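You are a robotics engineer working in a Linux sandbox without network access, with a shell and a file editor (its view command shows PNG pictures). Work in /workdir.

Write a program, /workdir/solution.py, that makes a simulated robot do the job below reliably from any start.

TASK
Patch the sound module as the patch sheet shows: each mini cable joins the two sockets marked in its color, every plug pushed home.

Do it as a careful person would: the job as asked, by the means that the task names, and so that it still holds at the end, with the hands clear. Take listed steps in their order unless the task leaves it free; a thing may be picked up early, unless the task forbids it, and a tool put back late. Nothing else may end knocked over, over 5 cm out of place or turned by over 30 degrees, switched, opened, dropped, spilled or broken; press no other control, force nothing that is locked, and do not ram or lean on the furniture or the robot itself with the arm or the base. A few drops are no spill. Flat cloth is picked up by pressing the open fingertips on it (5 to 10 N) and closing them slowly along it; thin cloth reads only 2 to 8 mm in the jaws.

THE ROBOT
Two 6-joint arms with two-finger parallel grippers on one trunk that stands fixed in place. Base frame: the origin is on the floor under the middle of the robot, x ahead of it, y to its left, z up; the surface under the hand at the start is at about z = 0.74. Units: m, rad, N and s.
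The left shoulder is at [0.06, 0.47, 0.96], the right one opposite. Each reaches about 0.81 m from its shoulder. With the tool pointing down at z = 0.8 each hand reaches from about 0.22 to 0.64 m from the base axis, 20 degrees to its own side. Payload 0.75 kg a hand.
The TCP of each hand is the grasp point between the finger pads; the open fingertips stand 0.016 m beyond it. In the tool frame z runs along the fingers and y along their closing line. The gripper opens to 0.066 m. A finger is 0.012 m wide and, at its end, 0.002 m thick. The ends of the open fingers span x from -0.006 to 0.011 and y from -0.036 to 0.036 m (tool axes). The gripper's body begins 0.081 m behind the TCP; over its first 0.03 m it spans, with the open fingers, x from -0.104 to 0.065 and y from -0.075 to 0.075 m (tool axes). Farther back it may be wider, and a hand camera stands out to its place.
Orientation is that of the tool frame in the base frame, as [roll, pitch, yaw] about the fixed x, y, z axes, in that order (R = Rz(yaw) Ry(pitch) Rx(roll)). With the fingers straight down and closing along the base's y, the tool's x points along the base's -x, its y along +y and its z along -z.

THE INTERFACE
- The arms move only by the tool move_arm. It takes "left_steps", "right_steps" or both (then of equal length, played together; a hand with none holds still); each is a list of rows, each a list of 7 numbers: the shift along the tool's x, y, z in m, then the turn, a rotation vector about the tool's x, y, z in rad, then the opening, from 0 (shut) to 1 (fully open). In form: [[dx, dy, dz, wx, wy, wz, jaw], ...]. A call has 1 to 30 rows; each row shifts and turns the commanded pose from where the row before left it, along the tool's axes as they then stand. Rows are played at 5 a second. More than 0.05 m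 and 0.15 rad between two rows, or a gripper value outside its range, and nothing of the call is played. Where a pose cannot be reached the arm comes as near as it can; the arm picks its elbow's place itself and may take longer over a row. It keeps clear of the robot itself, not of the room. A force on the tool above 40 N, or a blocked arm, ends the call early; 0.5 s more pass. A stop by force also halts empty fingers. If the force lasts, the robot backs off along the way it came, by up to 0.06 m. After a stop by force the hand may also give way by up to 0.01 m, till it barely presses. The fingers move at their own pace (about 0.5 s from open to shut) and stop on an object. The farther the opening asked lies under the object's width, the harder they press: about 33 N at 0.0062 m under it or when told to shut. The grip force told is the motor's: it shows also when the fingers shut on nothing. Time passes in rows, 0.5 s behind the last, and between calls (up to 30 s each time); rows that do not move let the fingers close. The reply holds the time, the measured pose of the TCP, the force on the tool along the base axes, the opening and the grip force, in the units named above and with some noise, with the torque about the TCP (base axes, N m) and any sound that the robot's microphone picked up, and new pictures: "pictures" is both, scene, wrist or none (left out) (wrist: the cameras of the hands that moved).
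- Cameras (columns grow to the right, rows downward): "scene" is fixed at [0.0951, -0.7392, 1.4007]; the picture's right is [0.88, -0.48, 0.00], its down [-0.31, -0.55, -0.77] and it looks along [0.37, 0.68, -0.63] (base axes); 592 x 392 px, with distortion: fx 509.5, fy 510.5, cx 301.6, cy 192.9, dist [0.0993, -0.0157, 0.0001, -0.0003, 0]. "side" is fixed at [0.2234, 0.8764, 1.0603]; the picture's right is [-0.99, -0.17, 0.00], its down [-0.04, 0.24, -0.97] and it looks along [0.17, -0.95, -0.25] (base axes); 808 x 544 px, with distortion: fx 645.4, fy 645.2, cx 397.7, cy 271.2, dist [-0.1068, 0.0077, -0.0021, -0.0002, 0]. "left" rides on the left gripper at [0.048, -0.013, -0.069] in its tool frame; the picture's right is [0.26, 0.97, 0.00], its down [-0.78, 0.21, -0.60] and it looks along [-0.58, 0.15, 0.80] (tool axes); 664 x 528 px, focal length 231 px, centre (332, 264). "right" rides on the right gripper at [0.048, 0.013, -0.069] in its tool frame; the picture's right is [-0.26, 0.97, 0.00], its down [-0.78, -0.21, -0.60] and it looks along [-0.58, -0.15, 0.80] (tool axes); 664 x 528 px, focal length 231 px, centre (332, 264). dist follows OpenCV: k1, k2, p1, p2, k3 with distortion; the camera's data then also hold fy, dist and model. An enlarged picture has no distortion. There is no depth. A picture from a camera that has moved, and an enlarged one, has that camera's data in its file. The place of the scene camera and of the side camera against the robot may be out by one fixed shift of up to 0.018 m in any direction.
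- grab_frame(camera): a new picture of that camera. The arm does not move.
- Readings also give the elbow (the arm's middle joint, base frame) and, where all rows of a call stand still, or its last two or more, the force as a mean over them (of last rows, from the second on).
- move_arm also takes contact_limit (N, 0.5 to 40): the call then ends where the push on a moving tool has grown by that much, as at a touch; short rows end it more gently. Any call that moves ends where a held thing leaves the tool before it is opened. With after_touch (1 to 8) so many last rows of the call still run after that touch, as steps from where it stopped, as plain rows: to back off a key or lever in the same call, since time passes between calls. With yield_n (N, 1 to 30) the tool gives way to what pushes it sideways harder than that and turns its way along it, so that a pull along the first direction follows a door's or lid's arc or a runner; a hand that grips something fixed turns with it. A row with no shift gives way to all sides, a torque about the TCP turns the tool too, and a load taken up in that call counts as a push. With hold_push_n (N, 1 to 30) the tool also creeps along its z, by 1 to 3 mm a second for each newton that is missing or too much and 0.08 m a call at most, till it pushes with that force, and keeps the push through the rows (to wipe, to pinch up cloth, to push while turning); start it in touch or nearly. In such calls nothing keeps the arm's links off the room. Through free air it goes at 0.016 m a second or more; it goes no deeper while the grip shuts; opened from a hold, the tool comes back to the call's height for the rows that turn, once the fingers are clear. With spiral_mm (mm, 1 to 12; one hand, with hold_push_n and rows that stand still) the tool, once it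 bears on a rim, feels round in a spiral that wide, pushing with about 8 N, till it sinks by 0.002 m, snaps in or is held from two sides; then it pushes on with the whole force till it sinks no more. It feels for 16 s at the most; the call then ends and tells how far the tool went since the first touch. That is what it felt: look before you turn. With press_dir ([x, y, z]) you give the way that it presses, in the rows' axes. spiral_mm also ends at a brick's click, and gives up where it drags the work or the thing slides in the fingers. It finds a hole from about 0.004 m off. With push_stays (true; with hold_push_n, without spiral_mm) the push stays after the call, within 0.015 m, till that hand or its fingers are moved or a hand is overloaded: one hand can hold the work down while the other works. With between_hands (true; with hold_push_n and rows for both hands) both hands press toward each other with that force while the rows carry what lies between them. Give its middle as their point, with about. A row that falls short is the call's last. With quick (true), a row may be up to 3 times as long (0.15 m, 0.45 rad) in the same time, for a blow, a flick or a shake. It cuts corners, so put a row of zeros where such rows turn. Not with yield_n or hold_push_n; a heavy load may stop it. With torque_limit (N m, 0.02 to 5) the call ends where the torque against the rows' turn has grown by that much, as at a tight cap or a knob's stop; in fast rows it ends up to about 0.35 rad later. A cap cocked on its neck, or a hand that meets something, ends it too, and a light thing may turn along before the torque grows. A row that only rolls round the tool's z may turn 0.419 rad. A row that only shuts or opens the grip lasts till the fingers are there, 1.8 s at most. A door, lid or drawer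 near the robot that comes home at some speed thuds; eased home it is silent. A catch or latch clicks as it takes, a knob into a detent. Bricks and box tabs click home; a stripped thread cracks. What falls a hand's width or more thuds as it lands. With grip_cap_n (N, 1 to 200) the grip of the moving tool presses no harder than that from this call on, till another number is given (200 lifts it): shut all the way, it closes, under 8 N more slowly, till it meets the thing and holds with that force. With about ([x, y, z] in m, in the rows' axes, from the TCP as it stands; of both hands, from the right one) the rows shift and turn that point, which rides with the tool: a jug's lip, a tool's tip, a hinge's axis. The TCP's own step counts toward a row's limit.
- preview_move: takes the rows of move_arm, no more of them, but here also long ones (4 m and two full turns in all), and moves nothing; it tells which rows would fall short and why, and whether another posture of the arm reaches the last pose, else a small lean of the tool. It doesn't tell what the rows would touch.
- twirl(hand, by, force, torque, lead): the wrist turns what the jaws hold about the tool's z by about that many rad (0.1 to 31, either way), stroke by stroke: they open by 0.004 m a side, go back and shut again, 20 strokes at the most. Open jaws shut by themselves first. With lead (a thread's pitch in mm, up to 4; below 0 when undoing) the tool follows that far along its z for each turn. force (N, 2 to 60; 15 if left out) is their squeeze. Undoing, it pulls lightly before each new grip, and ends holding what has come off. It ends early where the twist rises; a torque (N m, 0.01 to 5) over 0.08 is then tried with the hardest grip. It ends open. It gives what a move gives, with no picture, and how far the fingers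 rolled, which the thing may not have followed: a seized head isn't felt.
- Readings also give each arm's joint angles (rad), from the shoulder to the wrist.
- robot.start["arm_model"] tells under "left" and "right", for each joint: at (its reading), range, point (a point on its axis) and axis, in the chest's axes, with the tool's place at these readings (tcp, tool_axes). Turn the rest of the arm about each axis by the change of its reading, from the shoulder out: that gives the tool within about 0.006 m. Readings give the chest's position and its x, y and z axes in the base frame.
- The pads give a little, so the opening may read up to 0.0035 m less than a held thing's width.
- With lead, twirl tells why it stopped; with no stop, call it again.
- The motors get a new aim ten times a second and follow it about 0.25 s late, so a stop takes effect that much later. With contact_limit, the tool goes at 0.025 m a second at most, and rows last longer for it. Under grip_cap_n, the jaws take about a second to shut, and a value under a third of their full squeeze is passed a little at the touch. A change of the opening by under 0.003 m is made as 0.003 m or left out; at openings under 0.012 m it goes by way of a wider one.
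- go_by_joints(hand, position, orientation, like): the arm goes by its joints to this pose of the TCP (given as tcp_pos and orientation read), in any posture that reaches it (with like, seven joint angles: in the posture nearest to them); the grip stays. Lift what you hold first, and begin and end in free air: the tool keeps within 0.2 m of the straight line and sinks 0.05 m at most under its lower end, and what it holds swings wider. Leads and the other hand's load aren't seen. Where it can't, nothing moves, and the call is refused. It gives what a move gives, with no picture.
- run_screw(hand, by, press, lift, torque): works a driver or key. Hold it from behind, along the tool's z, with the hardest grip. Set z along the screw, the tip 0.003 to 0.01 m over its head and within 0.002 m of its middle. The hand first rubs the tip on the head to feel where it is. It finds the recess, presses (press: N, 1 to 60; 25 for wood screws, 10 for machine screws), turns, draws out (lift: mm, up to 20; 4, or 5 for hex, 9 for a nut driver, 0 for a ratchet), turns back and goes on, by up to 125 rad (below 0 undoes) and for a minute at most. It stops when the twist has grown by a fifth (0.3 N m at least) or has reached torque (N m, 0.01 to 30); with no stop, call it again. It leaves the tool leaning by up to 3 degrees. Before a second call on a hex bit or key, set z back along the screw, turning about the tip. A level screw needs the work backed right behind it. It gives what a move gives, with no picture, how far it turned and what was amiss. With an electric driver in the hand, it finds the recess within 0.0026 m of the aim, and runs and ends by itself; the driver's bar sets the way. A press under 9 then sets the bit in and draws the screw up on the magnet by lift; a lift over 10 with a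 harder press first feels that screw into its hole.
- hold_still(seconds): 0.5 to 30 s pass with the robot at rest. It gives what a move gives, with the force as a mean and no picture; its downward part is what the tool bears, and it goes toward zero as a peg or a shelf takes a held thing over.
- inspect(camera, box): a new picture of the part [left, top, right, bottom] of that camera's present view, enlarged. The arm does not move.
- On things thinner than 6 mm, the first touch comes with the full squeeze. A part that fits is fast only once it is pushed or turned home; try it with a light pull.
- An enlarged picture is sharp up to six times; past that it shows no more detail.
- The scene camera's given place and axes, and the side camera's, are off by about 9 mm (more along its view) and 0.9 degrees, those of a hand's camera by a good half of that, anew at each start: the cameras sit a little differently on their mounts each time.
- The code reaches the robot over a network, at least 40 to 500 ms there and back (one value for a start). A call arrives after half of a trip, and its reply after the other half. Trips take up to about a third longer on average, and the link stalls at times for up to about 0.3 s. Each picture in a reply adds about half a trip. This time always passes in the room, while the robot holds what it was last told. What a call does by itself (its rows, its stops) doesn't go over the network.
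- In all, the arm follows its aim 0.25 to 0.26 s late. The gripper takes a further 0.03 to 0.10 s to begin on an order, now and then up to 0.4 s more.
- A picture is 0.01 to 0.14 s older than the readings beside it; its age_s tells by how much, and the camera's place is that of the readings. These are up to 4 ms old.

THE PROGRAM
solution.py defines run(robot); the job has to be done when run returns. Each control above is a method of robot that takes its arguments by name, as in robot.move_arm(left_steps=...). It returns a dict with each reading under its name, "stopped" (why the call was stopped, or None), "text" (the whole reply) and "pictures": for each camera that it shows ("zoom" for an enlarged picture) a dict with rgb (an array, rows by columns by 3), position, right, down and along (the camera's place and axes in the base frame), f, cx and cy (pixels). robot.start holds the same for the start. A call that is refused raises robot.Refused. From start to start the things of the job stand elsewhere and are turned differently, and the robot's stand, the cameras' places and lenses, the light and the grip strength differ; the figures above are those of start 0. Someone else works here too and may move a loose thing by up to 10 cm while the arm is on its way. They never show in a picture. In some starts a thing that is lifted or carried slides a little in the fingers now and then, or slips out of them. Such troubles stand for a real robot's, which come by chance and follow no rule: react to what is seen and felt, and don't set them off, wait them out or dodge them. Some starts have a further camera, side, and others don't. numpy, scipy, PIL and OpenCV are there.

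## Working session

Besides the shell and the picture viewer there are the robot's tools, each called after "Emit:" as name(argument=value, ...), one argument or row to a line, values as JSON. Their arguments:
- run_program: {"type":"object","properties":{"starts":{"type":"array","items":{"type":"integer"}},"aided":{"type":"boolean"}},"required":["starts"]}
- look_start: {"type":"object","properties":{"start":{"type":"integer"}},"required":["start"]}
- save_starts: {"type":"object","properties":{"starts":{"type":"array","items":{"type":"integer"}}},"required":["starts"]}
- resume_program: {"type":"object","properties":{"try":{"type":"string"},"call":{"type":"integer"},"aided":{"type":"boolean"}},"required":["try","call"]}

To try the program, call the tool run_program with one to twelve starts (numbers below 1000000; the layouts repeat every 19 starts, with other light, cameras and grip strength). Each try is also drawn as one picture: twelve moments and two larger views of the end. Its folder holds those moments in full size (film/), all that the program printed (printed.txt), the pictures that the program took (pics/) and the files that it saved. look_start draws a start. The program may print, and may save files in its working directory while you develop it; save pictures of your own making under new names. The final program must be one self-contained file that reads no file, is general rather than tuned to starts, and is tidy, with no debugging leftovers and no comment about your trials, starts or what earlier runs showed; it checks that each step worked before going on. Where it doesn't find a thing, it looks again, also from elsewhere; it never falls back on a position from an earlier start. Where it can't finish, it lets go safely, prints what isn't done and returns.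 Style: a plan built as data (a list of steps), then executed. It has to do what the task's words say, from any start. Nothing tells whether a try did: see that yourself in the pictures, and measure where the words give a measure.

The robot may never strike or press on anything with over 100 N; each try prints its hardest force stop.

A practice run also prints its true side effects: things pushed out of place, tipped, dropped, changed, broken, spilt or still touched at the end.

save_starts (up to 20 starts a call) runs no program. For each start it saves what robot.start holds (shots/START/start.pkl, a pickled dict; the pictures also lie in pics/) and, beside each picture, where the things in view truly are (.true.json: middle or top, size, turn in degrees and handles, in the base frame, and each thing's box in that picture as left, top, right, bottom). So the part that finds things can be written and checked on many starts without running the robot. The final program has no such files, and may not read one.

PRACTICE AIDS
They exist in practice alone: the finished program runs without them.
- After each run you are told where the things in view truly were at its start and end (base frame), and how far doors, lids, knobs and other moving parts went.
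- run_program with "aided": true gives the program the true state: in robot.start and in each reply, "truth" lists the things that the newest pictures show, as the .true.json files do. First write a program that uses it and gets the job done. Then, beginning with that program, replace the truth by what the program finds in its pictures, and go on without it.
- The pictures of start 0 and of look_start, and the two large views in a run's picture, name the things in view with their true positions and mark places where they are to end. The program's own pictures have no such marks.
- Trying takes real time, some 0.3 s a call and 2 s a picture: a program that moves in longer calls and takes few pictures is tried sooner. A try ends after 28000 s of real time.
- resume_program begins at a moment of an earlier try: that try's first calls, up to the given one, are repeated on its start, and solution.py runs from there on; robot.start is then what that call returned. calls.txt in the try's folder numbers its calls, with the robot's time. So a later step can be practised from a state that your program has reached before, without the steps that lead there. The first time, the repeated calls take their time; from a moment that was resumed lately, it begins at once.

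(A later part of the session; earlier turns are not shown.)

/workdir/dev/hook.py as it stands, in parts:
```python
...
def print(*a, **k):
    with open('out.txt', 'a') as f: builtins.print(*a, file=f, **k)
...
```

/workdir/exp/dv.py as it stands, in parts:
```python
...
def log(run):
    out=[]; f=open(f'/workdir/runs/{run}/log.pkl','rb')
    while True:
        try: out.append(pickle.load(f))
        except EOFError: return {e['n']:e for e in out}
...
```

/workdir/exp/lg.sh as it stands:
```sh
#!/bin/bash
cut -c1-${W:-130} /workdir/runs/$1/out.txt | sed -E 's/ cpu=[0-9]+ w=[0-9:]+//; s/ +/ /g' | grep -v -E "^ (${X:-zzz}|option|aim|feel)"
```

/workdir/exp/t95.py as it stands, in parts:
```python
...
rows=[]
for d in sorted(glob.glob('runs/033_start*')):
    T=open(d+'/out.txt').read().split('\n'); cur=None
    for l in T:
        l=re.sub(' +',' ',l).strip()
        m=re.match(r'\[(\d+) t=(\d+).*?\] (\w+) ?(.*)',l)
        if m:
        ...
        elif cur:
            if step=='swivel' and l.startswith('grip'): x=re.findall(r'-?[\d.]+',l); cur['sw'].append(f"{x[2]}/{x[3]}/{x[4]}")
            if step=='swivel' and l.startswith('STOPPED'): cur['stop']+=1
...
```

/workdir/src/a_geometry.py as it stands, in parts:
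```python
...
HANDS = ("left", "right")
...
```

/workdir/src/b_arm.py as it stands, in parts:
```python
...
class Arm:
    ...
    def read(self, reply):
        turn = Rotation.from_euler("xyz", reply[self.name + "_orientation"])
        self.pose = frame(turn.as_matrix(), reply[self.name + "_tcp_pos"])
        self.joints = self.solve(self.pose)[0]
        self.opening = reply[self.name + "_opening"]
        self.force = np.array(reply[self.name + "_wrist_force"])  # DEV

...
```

```bash
cd /workdir; cat > exp/t96.py <<'E'
from dv import *
import re
np.set_printoptions(precision=2, suppress=True, linewidth=190)
out=[]
for d in sorted(glob.glob('runs/033_start*')):
    if d.endswith('55'): continue
    L=log(d[5:])
    T=open(d+'/out.txt').read().split('\n'); cur=None
    for l in T:
        l=re.sub(' +',' ',l).strip()
        m=re.match(r'\[(\d+) t=(\d+).*?\] (\w+) ?(.*)',l)
        if m:
            step=m[3]
            if step=='pick': col=m[4]
            if step=='swivel':
                n=int(m[1]); k=HANDS.index(m[4])
                n=next(i for i in range(n+1,n+9) if L[i]['name']=='inspect')
                a=L[n]['arms'][k]
                cur=dict(run=d[14:],col=col,arm=m[4][0],q=a['joints'],tilt=np.degrees(np.arccos(-a['pose'][2,2])),h=[],sw=[],f=[],touch=touch,head=head,pos=a['pose'][:2,3]); out.append(cur)
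        else:
            if l.startswith('touch'): touch=float(l.split()[4])
            if l.startswith('resting'): head=l.split(']')[1].split()[0]
            if cur and step=='swivel' and l.startswith('swivel'): cur['h'].append(round(float(l.split()[1])*1e3,1)); cur['f'].append(round(float(re.findall(r'-?[\d.]+',l)[-1])))
            if cur and step=='swivel' and l.startswith('grip'): x=re.findall(r'-?[\d.]+',l); cur['sw'].append((float(x[2]),float(x[3]),float(x[4])))
out.sort(key=lambda c:-c['sw'][0][2])
for c in out[:22]+out[-14:]: print(c['run'],c['col'][:3],c['arm'],c['pos'],c['head'],c['q'],round(c['tilt']),'touch',round((c['touch']-.756)*1e3,1),c['h'],c['f'],c['sw'][0],[s[2] for s in c['sw'][1:]])
E
python3 exp/t96.py
```

```text
Traceback (most recent call last):
  File "/workdir/exp/t96.py", line 17, in <module>
    n=next(i for i in range(n+1,n+9) if L[i]['name']=='inspect')
  File "/workdir/exp/t96.py", line 17, in <genexpr>
    n=next(i for i in range(n+1,n+9) if L[i]['name']=='inspect')
                                        ~^^^
KeyError: 745
```

```bash
cd /workdir; sed -i "s/n=next(i for i in range(n+1,n+9) if L\[i\]\['name'\]=='inspect')/n=next((i for i in range(n+1,n+9) if i in L and L[i]['name']=='inspect'),n)/; s/^out.sort/out=[c for c in out if c['sw']]; out.sort/" exp/t96.py; python3 exp/t96.py
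```

```text
49 gre l [0.27 0.21] 210 [-0.5   0.71  1.93 -0.77  1.15 -0.47] 48 touch -2.1 [6.1, 5.6, 5.9] [3, 20, 19] (29.8, -0.6, 81.6) [78.8, 75.2]
54 yel l [0.41 0.34] 165 [-0.33  0.96  1.28 -0.04  1.72 -0.04] 47 touch 1.2 [16.7, 16.9, 15.4] [17, 12, 10] (26.5, 4.5, 69.0) [69.6, 66.6]
49 pur l [0.38 0.31] 180 [-0.33  0.93  1.4  -0.24  1.62 -0.24] 48 touch -1.0 [7.2, 6.9, 6.4] [5, 15, 14] (26.5, 2.4, 68.5) [70.7, 69.2]
52 blu r [ 0.47 -0.32] 120 [0.05 0.89 1.47 0.75 1.33 0.7 ] 48 touch -1.3 [9.8, 9.5, 9.1] [9, 10, 11] (26.4, 3.7, 68.3) [68.9, 68.3]
54 gre l [0.37 0.3 ] 225 [-0.17  0.67  1.86 -0.67  1.17 -0.51] 43 touch 2.1 [17.9, 18.9, 19.1] [4, 19, 17] (28.0, 3.2, 67.3) [64.0, 64.0]
52 ora r [ 0.51 -0.44] 90 [-0.26  0.86  1.56  0.89  1.19  0.77] 48 touch -1.2 [7.9, 7.9, 7.3] [6, 12, 11] (26.7, 3.7, 66.9) [62.5, 61.5]
58 yel l [0.34 0.24] 225 [-0.32  0.75  1.82 -0.8   1.18 -0.55] 48 touch -1.4 [6.0, 2.5] [2, 8] (26.5, 2.0, 66.8) [60.3]
58 gre l [0.36 0.11] 240 [-0.56  0.82  1.67 -1.09  0.99 -0.82] 48 touch -1.6 [6.3, 6.2, 6.2] [3, 15, 15] (29.6, 0.2, 66.6) [61.6, 63.2]
52 red r [ 0.38 -0.36] 135 [0.   0.77 1.77 0.58 1.31 0.44] 48 touch -1.3 [7.2, 6.5, 6.1] [8, 16, 17] (26.2, 3.5, 66.1) [61.6, 58.9]
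54 pur l [0.44 0.33] 255 [-0.01  0.68  1.84 -0.89  1.05 -0.69] 44 touch 1.9 [19.2, 20.0, 20.1] [3, 19, 16] (28.3, 3.7, 66.0) [62.9, 63.3]
48 gre r [ 0.39 -0.19] 90 [0.48 1.04 1.14 0.53 1.64 0.59] 48 touch -0.2 [8.6, 7.1, 7.0] [7, 10, 12] (27.1, 5.1, 65.5) [65.0, 64.9]
48 gre l [0.27 0.25] 255 [-0.34  0.49  2.45 -1.45  0.76 -0.28] 43 touch 0.6 [12.8, 13.0, 13.0] [4, 4, 5] (26.5, 3.2, 64.5) [64.1, 63.8]
49 yel l [0.26 0.42] 180 [-0.15  0.66  2.07 -0.12  1.25 -0.06] 48 touch -2.2 [7.6, 6.7] [14, 26] (26.3, 2.4, 63.0) [56.8]
58 pur l [0.3  0.19] 210 [-0.51  0.78  1.76 -0.74  1.23 -0.56] 48 touch -1.4 [6.2, 5.9] [6, 18] (23.7, 2.2, 62.7) [54.8]
48 blu r [ 0.31 -0.14] 165 [0.64 0.92 1.41 0.63 1.44 0.62] 48 touch -0.6 [7.9, 7.0, 7.4] [8, 11, 14] (25.7, 2.6, 62.4) [58.7, 58.9]
50 gre l [0.48 0.16] 240 [-0.35  0.95  1.28 -0.92  1.24 -0.92] 49 touch 2.3 [24.1, 22.8, 22.7] [18, 6, 7] (27.8, 4.3, 61.7) [61.7, 61.0]
60 gre l [0.5  0.26] 270 [-0.14  0.81  1.68 -1.16  0.93 -0.85] 48 touch 0.6 [8.2] [5] (27.3, 0.5, 61.2) []
49 yel r [ 0.26 -0.27] 135 [0.53 0.72 1.87 0.4  1.32 0.28] 47 touch 0.2 [9.5, 8.7] [11, 19] (26.8, 4.4, 60.8) [58.0]
57 red r [ 0.33 -0.28] 180 [0.44 0.81 1.61 0.32 1.49 0.28] 47 touch 1.2 [15.3, 15.5, 15.4] [20, 13, 16] (25.7, 4.7, 60.6) [60.8, 60.5]
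57 blu r [ 0.41 -0.25] 120 [0.2  0.76 1.74 0.89 1.15 0.65] 48 touch 1.5 [15.5] [21] (26.5, 3.4, 60.4) []
51 gre l [0.4  0.31] 195 [-0.24  0.92  1.4  -0.37  1.58 -0.36] 47 touch 0.4 [11.0] [12] (26.7, 3.4, 60.3) []
50 pur l [0.47 0.24] 255 [-0.18  0.8   1.65 -1.02  1.07 -0.8 ] 48 touch 1.9 [20.4, 20.5, 20.4] [25, 14, 11] (23.7, 5.0, 60.1) [60.5, 60.5]
56 ora r [ 0.39 -0.45] 105 [-0.32  0.71  1.91  0.75  1.17  0.46] 48 touch -0.1 [7.9] [8] (25.6, 4.5, 55.5) []
57 yel l [0.41 0.4 ] 225 [ 0.09  0.81  1.64 -0.51  1.4  -0.42] 48 touch 0.7 [11.2] [11] (23.5, 4.4, 55.2) []
53 ora r [ 0.27 -0.29] 165 [0.37 0.69 1.97 0.48 1.25 0.29] 48 touch 1.2 [8.9] [15] (24.1, 5.1, 55.1) []
60 red r [ 0.47 -0.27] 105 [0.13 0.84 1.61 0.97 1.11 0.81] 48 touch 0.7 [9.0] [8] (28.8, 3.8, 55.1) []
56 blu r [ 0.45 -0.3 ] 120 [0.09 0.86 1.55 0.79 1.27 0.69] 48 touch -0.2 [7.7] [8] (24.6, 3.5, 54.9) []
53 red r [ 0.45 -0.2 ] 120 [0.3  0.88 1.48 0.9  1.19 0.82] 48 touch 1.6 [11.9] [13] (25.0, 4.9, 54.7) []
51 yel l [0.51 0.43] 270 [ 0.24  0.84  1.6  -0.92  1.16 -0.76] 48 touch 0.4 [10.0] [12] (21.5, 4.2, 53.8) []
52 yel l [0.55 0.31] 270 [-0.02  0.9   1.45 -1.02  1.05 -0.94] 48 touch -0.4 [7.9] [6] (25.0, 1.7, 53.7) []
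53 gre l [0.41 0.27] 225 [-0.2   0.84  1.58 -0.7   1.32 -0.61] 47 touch 2.9 [8.6] [11] (23.2, 2.5, 53.3) []
48 gre r [ 0.45 -0.19] 330 [ 0.86  0.69  1.98 -1.8   0.61 -0.63] 48 touch 2.9 [8.6] [6] (22.0, 2.8, 53.1) []
58 blu r [ 0.35 -0.34] 150 [0.12 0.76 1.78 0.49 1.34 0.35] 48 touch 3.7 [10.2] [15] (21.8, 1.6, 48.9) []
52 gre l [0.48 0.15] 255 [-0.36  0.9   1.42 -1.05  1.04 -0.98] 49 touch 0.7 [18.2] [13] (23.8, -0.6, 47.8) []
49 blu r [ 0.27 -0.25] 150 [0.41 0.67 2.02 0.72 1.14 0.4 ] 48 touch 2.6 [7.6] [12] (23.0, -0.9, 43.5) []
54 red r [ 0.48 -0.3 ] 105 [0.06 0.85 1.58 0.93 1.15 0.78] 48 touch 0.0 [8.6] [8] (29.0, 4.8, 42.2) []
```

```bash
cd /workdir; W=175 X="flanks|pin|try|crossing|grip|over|home|approach|resting|shut|touch|swivel|hover|panel" exp/lg.sh 033_start48 | awk '/^\[262 /{p=1} p' | grep -v -E "\] (swivel|lift|spread|hover)" | cut -c1-140 | awk '/pick purple/{q=1} q || /^[a-z]|^\[.*pick/' | head -70
```

```text
[262 t=408] pick green
green: the left hand cannot go straight there
green: the left hand pushes the green plug away
[393 t=608] pick yellow
[484 t=736] pick red
[574 t=871] pick purple
 pick [0.44, inf, 0.43, inf] left [0.421 0.407 0.737] 85.0 0.024499999999999997
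[593 t=909] take_hanging right
[613 t=939] enter ('left', (0, 1), 48)
 standing 0.95 [ 1. 0.7 -3.8] [-0.2 2.3] rim 3.7 held [ 0.1 0.2 -5.2] [-4.2 3.6 5.3]
[623 t=951] push_home ('left', (0, 1), 48)
 drive 5 False [-0.7 0.4 -2.8] [1.6 0.4 1.8]
[625 t=956] take_standing ('left', (0, 1), 48)
 standing 1.18 [ 0.7 0.4 -8. ] [-2.4 0.3] rim 7.1 held [ 0.2 -1.5 -6.3] [ 1.1 -3.7 -2. ]
 regrip [0.3 2.4 0.5]
 drive 30 False [-0.9 -0.2 -5.7] [-2.5 0.8 7.6]
 standing 0.9 [ -0. 0.2 -11.7] [-0.8 -1.8] rim 11.4 held [ -1.7 2.2 -16.6] [-2.5 0.8 7.6]
[633 t=966] take_standing ('left', (0, 1), 48)
 standing 1.15 [ -0.1 -0.2 -11.7] [-0.9 -2.8] rim 11.4 held [ 0. 1.3 -9. ] [ 3.3 -2.6 -2.4]
 regrip [-0.4 0.5 -0.3]
 drive 34 False [-0.3 0. -2.3] [0.5 0.5 1.1]
 standing 0.88 [ -0.7 0.1 -11.4] [-1.6 -1.7] rim 11.3 held [ -0.5 0.1 -15.8] [0.5 0.5 1.1]
[641 t=975] take_standing ('left', (0, 1), 48)
 standing 1.15 [ -0.3 -0.3 -11.6] [-1.2 -2.5] rim 11.4 held [ 0.6 0.3 -7.8] [ 1.7 -4.7 -2.6]
 regrip [ 0.6 1. -0.2]
 drive 37 False [-0.7 -0.2 -2.3] [-1. 0.6 3.5]
 standing 0.87 [ -0.3 0.1 -11.4] [-0.3 -0.6] rim 11.4 held [ -0.7 0.4 -17.1] [-1. 0.6 3.5]
[649 t=984] take_standing ('left', (0, 1), 48)
 standing 1.15 [ -0.2 -0.3 -11.5] [-1.1 -2.1] rim 11.3 held [ 0.1 0.5 -7. ] [ 2.1 -3.7 -2.7]
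 regrip [-1.6 0.3 -0.9]
 pulled [-1.3 0.4 -0.5]
 standing 0.28 [ 2.5 1.4 -7.2] [3.8 3.8] rim 6.5 held [ 9.8 -6. 21.2] [-1.3 0.4 -0.5]
 unsure 1.0 -0.019594398396914743
purple: the purple plug has left its socket
[657 t=992] recover purple
[664 t=1000] enter ('left', (0, 1), 48)
 sweep [ 1. -3.5 10.2] [ 0.25 -0.97 0. ] [-1. -0.02 0. ]
 standing 1.04 [ 1.7 0. -3.4] [2.3 0.7] rim 3.3 held [ 0.4 0.2 -3.2] [-1.8 0.4 3. ]
 drive 5 False [-0.3 0.2 -4.8] [-1.2 2.6 6. ]
 standing 1.06 [-0.7 0.2 -7.6] [-2.1 0.4] rim 7.5 held [ 0.1 0.4 -7.5] [-1.2 2.6 6. ]
[684 t=1026] push_home ('left', (0, 1), 48)
 HEARD 685 heard: snap
 drive 30 True [-0.1 0.1 -6.5] [-3.2 2.4 2.5]
 standing 0.95 [ -0.2 0.7 -14.3] [0.4 1.1] rim 14.4 held [ 1. 0.5 -14.8] [-3.2 2.4 2.5]
[692 t=1040] enter ('right', (1, 4), 48)
 standing 1.06 [ 0.5 0. -3.1] [-0.8 0.8] rim 2.8 held [ 0.2 -0.4 -3.4] [-1.8 -1.9 3.6]
 drive 5 False [-0.6 0.1 -4.6] [-0.6 1.2 5.5]
 standing 1.06 [ 1.3 0.3 -8.4] [1.4 1.2] rim 8.1 held [ 0.1 -0.4 -8.6] [-0.6 1.2 5.5]
[700 t=1050] push_home ('right', (1, 4), 48)
 HEARD 701 heard: snap
 drive 30 True [-0.4 0.1 -5.4] [-1.5 -5. 5.2]
 standing 0.92 [ -1.1 -0.7 -14.5] [-3.4 -0.9] rim 14.3 held [ -0.1 -0.3 -15.7] [-1.5 -5. 5.2]
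[705 t=1057] pick blue
 pick [2.13, 0.45, 1.25, 0.47] right [ 0.283 -0.147 0.737] 85.0 0.024499999999999997
[728 t=1099] take_hanging left
[746 t=1126] enter ('right', (2, 5), 48)
 standing 1.05 [ 0.4 1.8 -3.2] [-0.8 1.3] rim 3.1 held [ 0.1 0.9 -3.3] [-0.6 -0.3 3.1]
 drive 5 False [-0.5 -0.7 -4.7] [0.8 1. 4.3]
 standing 1.07 [ 0.3 0.9 -7.6] [-0.9 -0.6] rim 7.4 held [ 0. 0.6 -7.6] [0.8 1. 4.3]
[758 t=1140] push_home ('right', (2, 5), 48)
[759 t=1142] take_standing ('right', (2, 5), 48)
 standing 1.28 [ 0.1 0.9 -8.3] [-1.4 -1.3] rim 7.6 held [ -4.3 0.1 -13.2] [-0.8 -1.7 -2.3]
 regrip [ 2.4 -0.6 2.8]
 regrip [ 0.6 0.8 -1.1]
 HEARD 767 heard: snap
 drive 30 True [-0.4 -0.1 -6.3] [ 0.3 -0.6 4.9]
Traceback (most recent call last):
 File "solution.py", line 1886, in see_standing
 picture = self.see_socket(arm, socket, held)
 File "solution.py", line 1862, in see_socket
```

```bash
cd /workdir; W=150 X="pin|try|crossing|grip|over|home|approach|resting|swivel|hover|panel|standing|regrip|HEARD" exp/lg.sh 033_start49 | grep -v -E "\] (swivel|lift|spread|hover)" | head -150
```

```text
 order ('green', 'yellow', 'red', 'purple', 'blue', 'orange')
[8 t=10] pick green
 pick [1.03, 3.84, 0.64, 5.58] left [0.237 0.213 0.734] 85.0 0.024499999999999997
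 flanks 0.0 0.0
 touch 12.0 short 5.5 0.7538 [-6.7 11.5 20.2]
 neighbour 0.0151
 touch 7.8 short 2.2 0.7539 [-1.9 3.3 1.5]
 shut 0.0101 [ 2.6 -3.1 -3.2]
[38 t=73] take_hanging right
 shut 0.0097 [-1.8 -0.8 0.2]
[53 t=91] take_hanging left
 shut 0.0055 [0.1 0.3 0.1]
green: the left hand did not get the green plug alone
[70 t=121] recover green
[74 t=125] take_hanging left
 shut 0.0097 [ 1.4 -0.9 -0.2]
[93 t=158] enter ('right', (1, 2), 48)
 drive 5 False [ 0.3 -0.8 -4.7] [0. 2.7 1.1]
[107 t=174] push_home ('right', (1, 2), 48)
 drive 30 True [ 0.1 -0.7 -5.2] [-2. -0.1 7. ]
[115 t=188] enter ('left', (1, 1), 48)
 drive 5 False [-0.3 1. -4.9] [-2. 0.5 6.1]
[129 t=204] push_home ('left', (1, 1), 48)
 drive 30 True [-0.2 0.8 -6.5] [-3.3 1.9 5.7]
[134 t=212] pick yellow
 pick [0.38, inf, 0.37, inf] left [0.232 0.43 0.743] 75.0 0.024499999999999997
 flanks 0.0 0.0
 touch 12.1 short 4.7 0.7535 [-9.4 3.2 35. ]
 neighbour 0.0126
 touch 6.3 short 2.1 0.7538 [-6. 3.8 19.2]
 shut 0.0101 [ 3.2 -0.4 -4. ]
[161 t=256] take_hanging right
 shut 0.0097 [ 1.4 -0.1 0.7]
[183 t=290] enter ('left', (1, 0), 48)
 drive 5 False [-1. -0.2 -7.2] [-3.7 6.1 8.1]
 drive 5 False [ 0.3 1.3 -6.5] [-2.2 3.6 4.1]
[205 t=318] push_home ('left', (1, 0), 48)
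 drive 5 False [-1.2 2.2 -3.3] [ 1. -3. 2.9]
[207 t=323] take_standing ('left', (1, 0), 48)
 shut 0.0 [ 0. -0.8 -1.3]
yellow: the left hand did not get the yellow plug alone
[216 t=332] recover yellow
[222 t=342] push_home ('left', (1, 0), 48)
[222 t=342] take_standing ('left', (1, 0), 48)
 unsure 1.0 0.008
yellow: the yellow plug no longer stands in its socket
[224 t=345] recover yellow
[228 t=349] take_hanging left
yellow: the left hand pushes the yellow plug away
[244 t=371] recover yellow
[248 t=376] take_hanging left
 shut 0.0097 [ 1.3 -1.8 0.6]
 STOPPED 265 stopped in row 22 (left hand): the arm was blocked; the commanded pose is now the measured one
yellow: a move ended early (stopped in row 22 (left hand): the arm was blocked; the commanded pose is now the measured one)
[266 t=413] recover yellow
[271 t=418] put_down
[277 t=435] pick yellow
 pick [inf, 0.92, inf, 5.63] right [ 0.257 -0.314 0.747] 85.0 0.024499999999999997
 flanks 0.0 0.0
 touch 9.6 short 1.3 0.7561 [-4.1 -3.4 15.9]
 neighbour 0.013
 touch 8.5 short 1.9 0.7562 [-4.1 -3.8 7.7]
 shut 0.0099 [ 0. -0.1 -3.4]
[304 t=480] take_hanging left
 shut 0.0095 [ 0.5 -0.8 0.5]
[324 t=513] enter ('right', (1, 3), 48)
 drive 5 False [-0.4 0.4 -5.4] [-2.9 -6.4 2.8]
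[344 t=535] push_home ('right', (1, 3), 48)
[345 t=537] take_standing ('right', (1, 3), 48)
 shut 0.0097 [-1. 2.1 -0.6]
 drive 30 True [-0.1 -0.5 -5.6] [-1.9 -0.7 5.1]
[358 t=557] enter ('left', (1, 0), 48)
 drive 5 False [ 0.3 0.8 -5. ] [-2.6 1.5 7.9]
[370 t=572] push_home ('left', (1, 0), 48)
 drive 30 True [-0.4 1.1 -9.5] [-0.5 -2.6 1.2]
[375 t=579] pick red
 pick [inf, 0.41, inf, 0.43] right [ 0.389 -0.348 0.741] 85.0 0.024499999999999997
 flanks 0.0 0.0
 touch 9.3 short 2.7 0.7561 [-7.1 -2.1 16.6]
 neighbour 0.0124
 touch 9.3 short 1.9 0.7561 [-4.9 -3.2 6.2]
 shut 0.0097 [-1.2 0.2 -3.7]
[400 t=625] take_hanging left
 shut 0.0095 [-1.3 1.8 -0.2]
[418 t=652] enter ('right', (2, 4), 48)
 drive 5 False [ 0.7 -0.4 -4.6] [-5.6 -8.2 3.9]
[428 t=664] push_home ('right', (2, 4), 48)
[429 t=666] take_standing ('right', (2, 4), 48)
 shut 0.0097 [0. 1.8 0.5]
 drive 30 True [-0.6 -0.3 -5.5] [1. 0.6 5.1]
[442 t=686] enter ('left', (0, 3), 48)
 drive 5 False [-0.2 -0.2 -4.5] [-0.8 6.4 4.6]
[452 t=699] push_home ('left', (0, 3), 48)
 SHORT 453 n: row 3 (row 3: the arm would meet the robot's body; short by 0.019 m and 0.035 rad)
 drive 30 False [-0.8 0.1 -5.9] [ 0.9 -0.5 4.2]
[456 t=704] take_standing ('left', (0, 3), 48)
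 shut 0.0097 [ 0.7 -2.1 2.1]
 SHORT 462 n: row 3 (row 3: the arm would meet the robot's body; short by 0.007 m and 0.017 rad)
 drive 34 True [-0.5 -0.1 -3.6] [-0.7 5.4 10.2]
[467 t=717] pick purple
 pick [0.39, inf, 0.39, inf] left [0.348 0.333 0.737] 85.0 0.024499999999999997
 flanks 0.0 0.0
 touch 11.7 short 5.8 0.755 [-8.3 4.8 19.9]
 shut 0.0101 [ 3.2 -2. -3.9]
[491 t=760] take_hanging right
 shut 0.0095 [-0.6 -0.1 -0.5]
[504 t=778] take_hanging left
 shut 0.0021 [-0.6 -0.2 0.3]
purple: the left hand did not get the purple plug alone
[523 t=811] recover purple
[527 t=815] take_hanging left
 not seen 0.025
 not seen 0.045
 shut 0.0097 [-1.2 -0.2 -0.4]
 STOPPED 546 stopped in row 16 (right hand): the held thing left the tool; the commanded pose is now the measured one
purple: the purple cable slipped out of the right hand
[546 t=849] recover purple
[550 t=853] take_hanging right
 not seen 0.08
 shut 0.0097 [-1.6 -2.7 -0.5]
[565 t=876] take_hanging right
 shut 0.0097 [-0.8 -0.7 0.8]
[585 t=911] enter ('left', (0, 1), 48)
 drive 5 False [-0.5 0.7 -4.1] [ 0.6 -0.5 4.1]
[603 t=934] push_home ('left', (0, 1), 48)
[604 t=936] take_standing ('left', (0, 1), 48)
 shut 0.0097 [ 2.2 -3.1 -0.8]
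 drive 30 True [-0.2 0.6 -5.6] [ 3.6 -5.3 0.5]
[621 t=960] enter ('right', (1, 4), 48)
 drive 5 False [-0.1 0.1 -3.9] [-2.4 -5.4 3.2]
[633 t=975] push_home ('right', (1, 4), 48)
 drive 30 True [-0.1 -0.2 -5.3] [-2.5 -4.9 3.9]
[638 t=982] pick blue
 pick [inf, 0.81, 10.21, 3.81] right [ 0.228 -0.231 0.739] 75.0 0.024499999999999997
 flanks 0.0 0.0
 STOPPED 646 stopped in row 4 (right hand): the force on the tool passed its limit at 40 N (the readings are from after the stop); the commanded pos
 touch 10.3 short 6.1 0.7586 [-0.7 -2.1 3. ]
 shut 0.0099 [ 2.9 1.9 -3. ]
[657 t=1020] take_hanging left
 shut 0.0097 [-1.1 0. -0.3]
[675 t=1044] take_hanging right
 shut 0.0092 [-2.4 -2.6 0.3]
[695 t=1079] enter ('left', (0, 4), 48)
 drive 5 False [-0.1 0.5 -4.6] [-0.9 3. 6.1]
[705 t=1092] push_home ('left', (0, 4), 48)
 SHORT 706 n: row 3 (row 3: the arm would meet the robot's body; short by 0.024 m and 0.035 rad)
 drive 30 True [-0.1 0.4 -6.1] [-1.9 0.4 5.2]
[714 t=1108] enter ('right', (2, 5), 48)
 drive 5 False [-0.6 0.1 -4.2] [1.1 3.1 3.6]
[724 t=1121] push_home ('right', (2, 5), 48)
```

```bash
cd /workdir; ls; wc -l src/*.py
```

```text
build.py
dev
exp
pics
runs
shots
solution.py
src
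src_023
src_024
src_025
src_026
src_028
src_029
src_030
src_031
src_032
src_033
src_old
start0
v
   100 src/a_geometry.py
   124 src/b_arm.py
    82 src/c_picture.py
   195 src/d_board.py
   209 src/e_plug.py
    77 src/f_world.py
   238 src/g_rig.py
   130 src/h_survey.py
   517 src/i_hold.py
   420 src/j_socket.py
    90 src/k_job.py
     7 src/l_run.py
  2189 total
```

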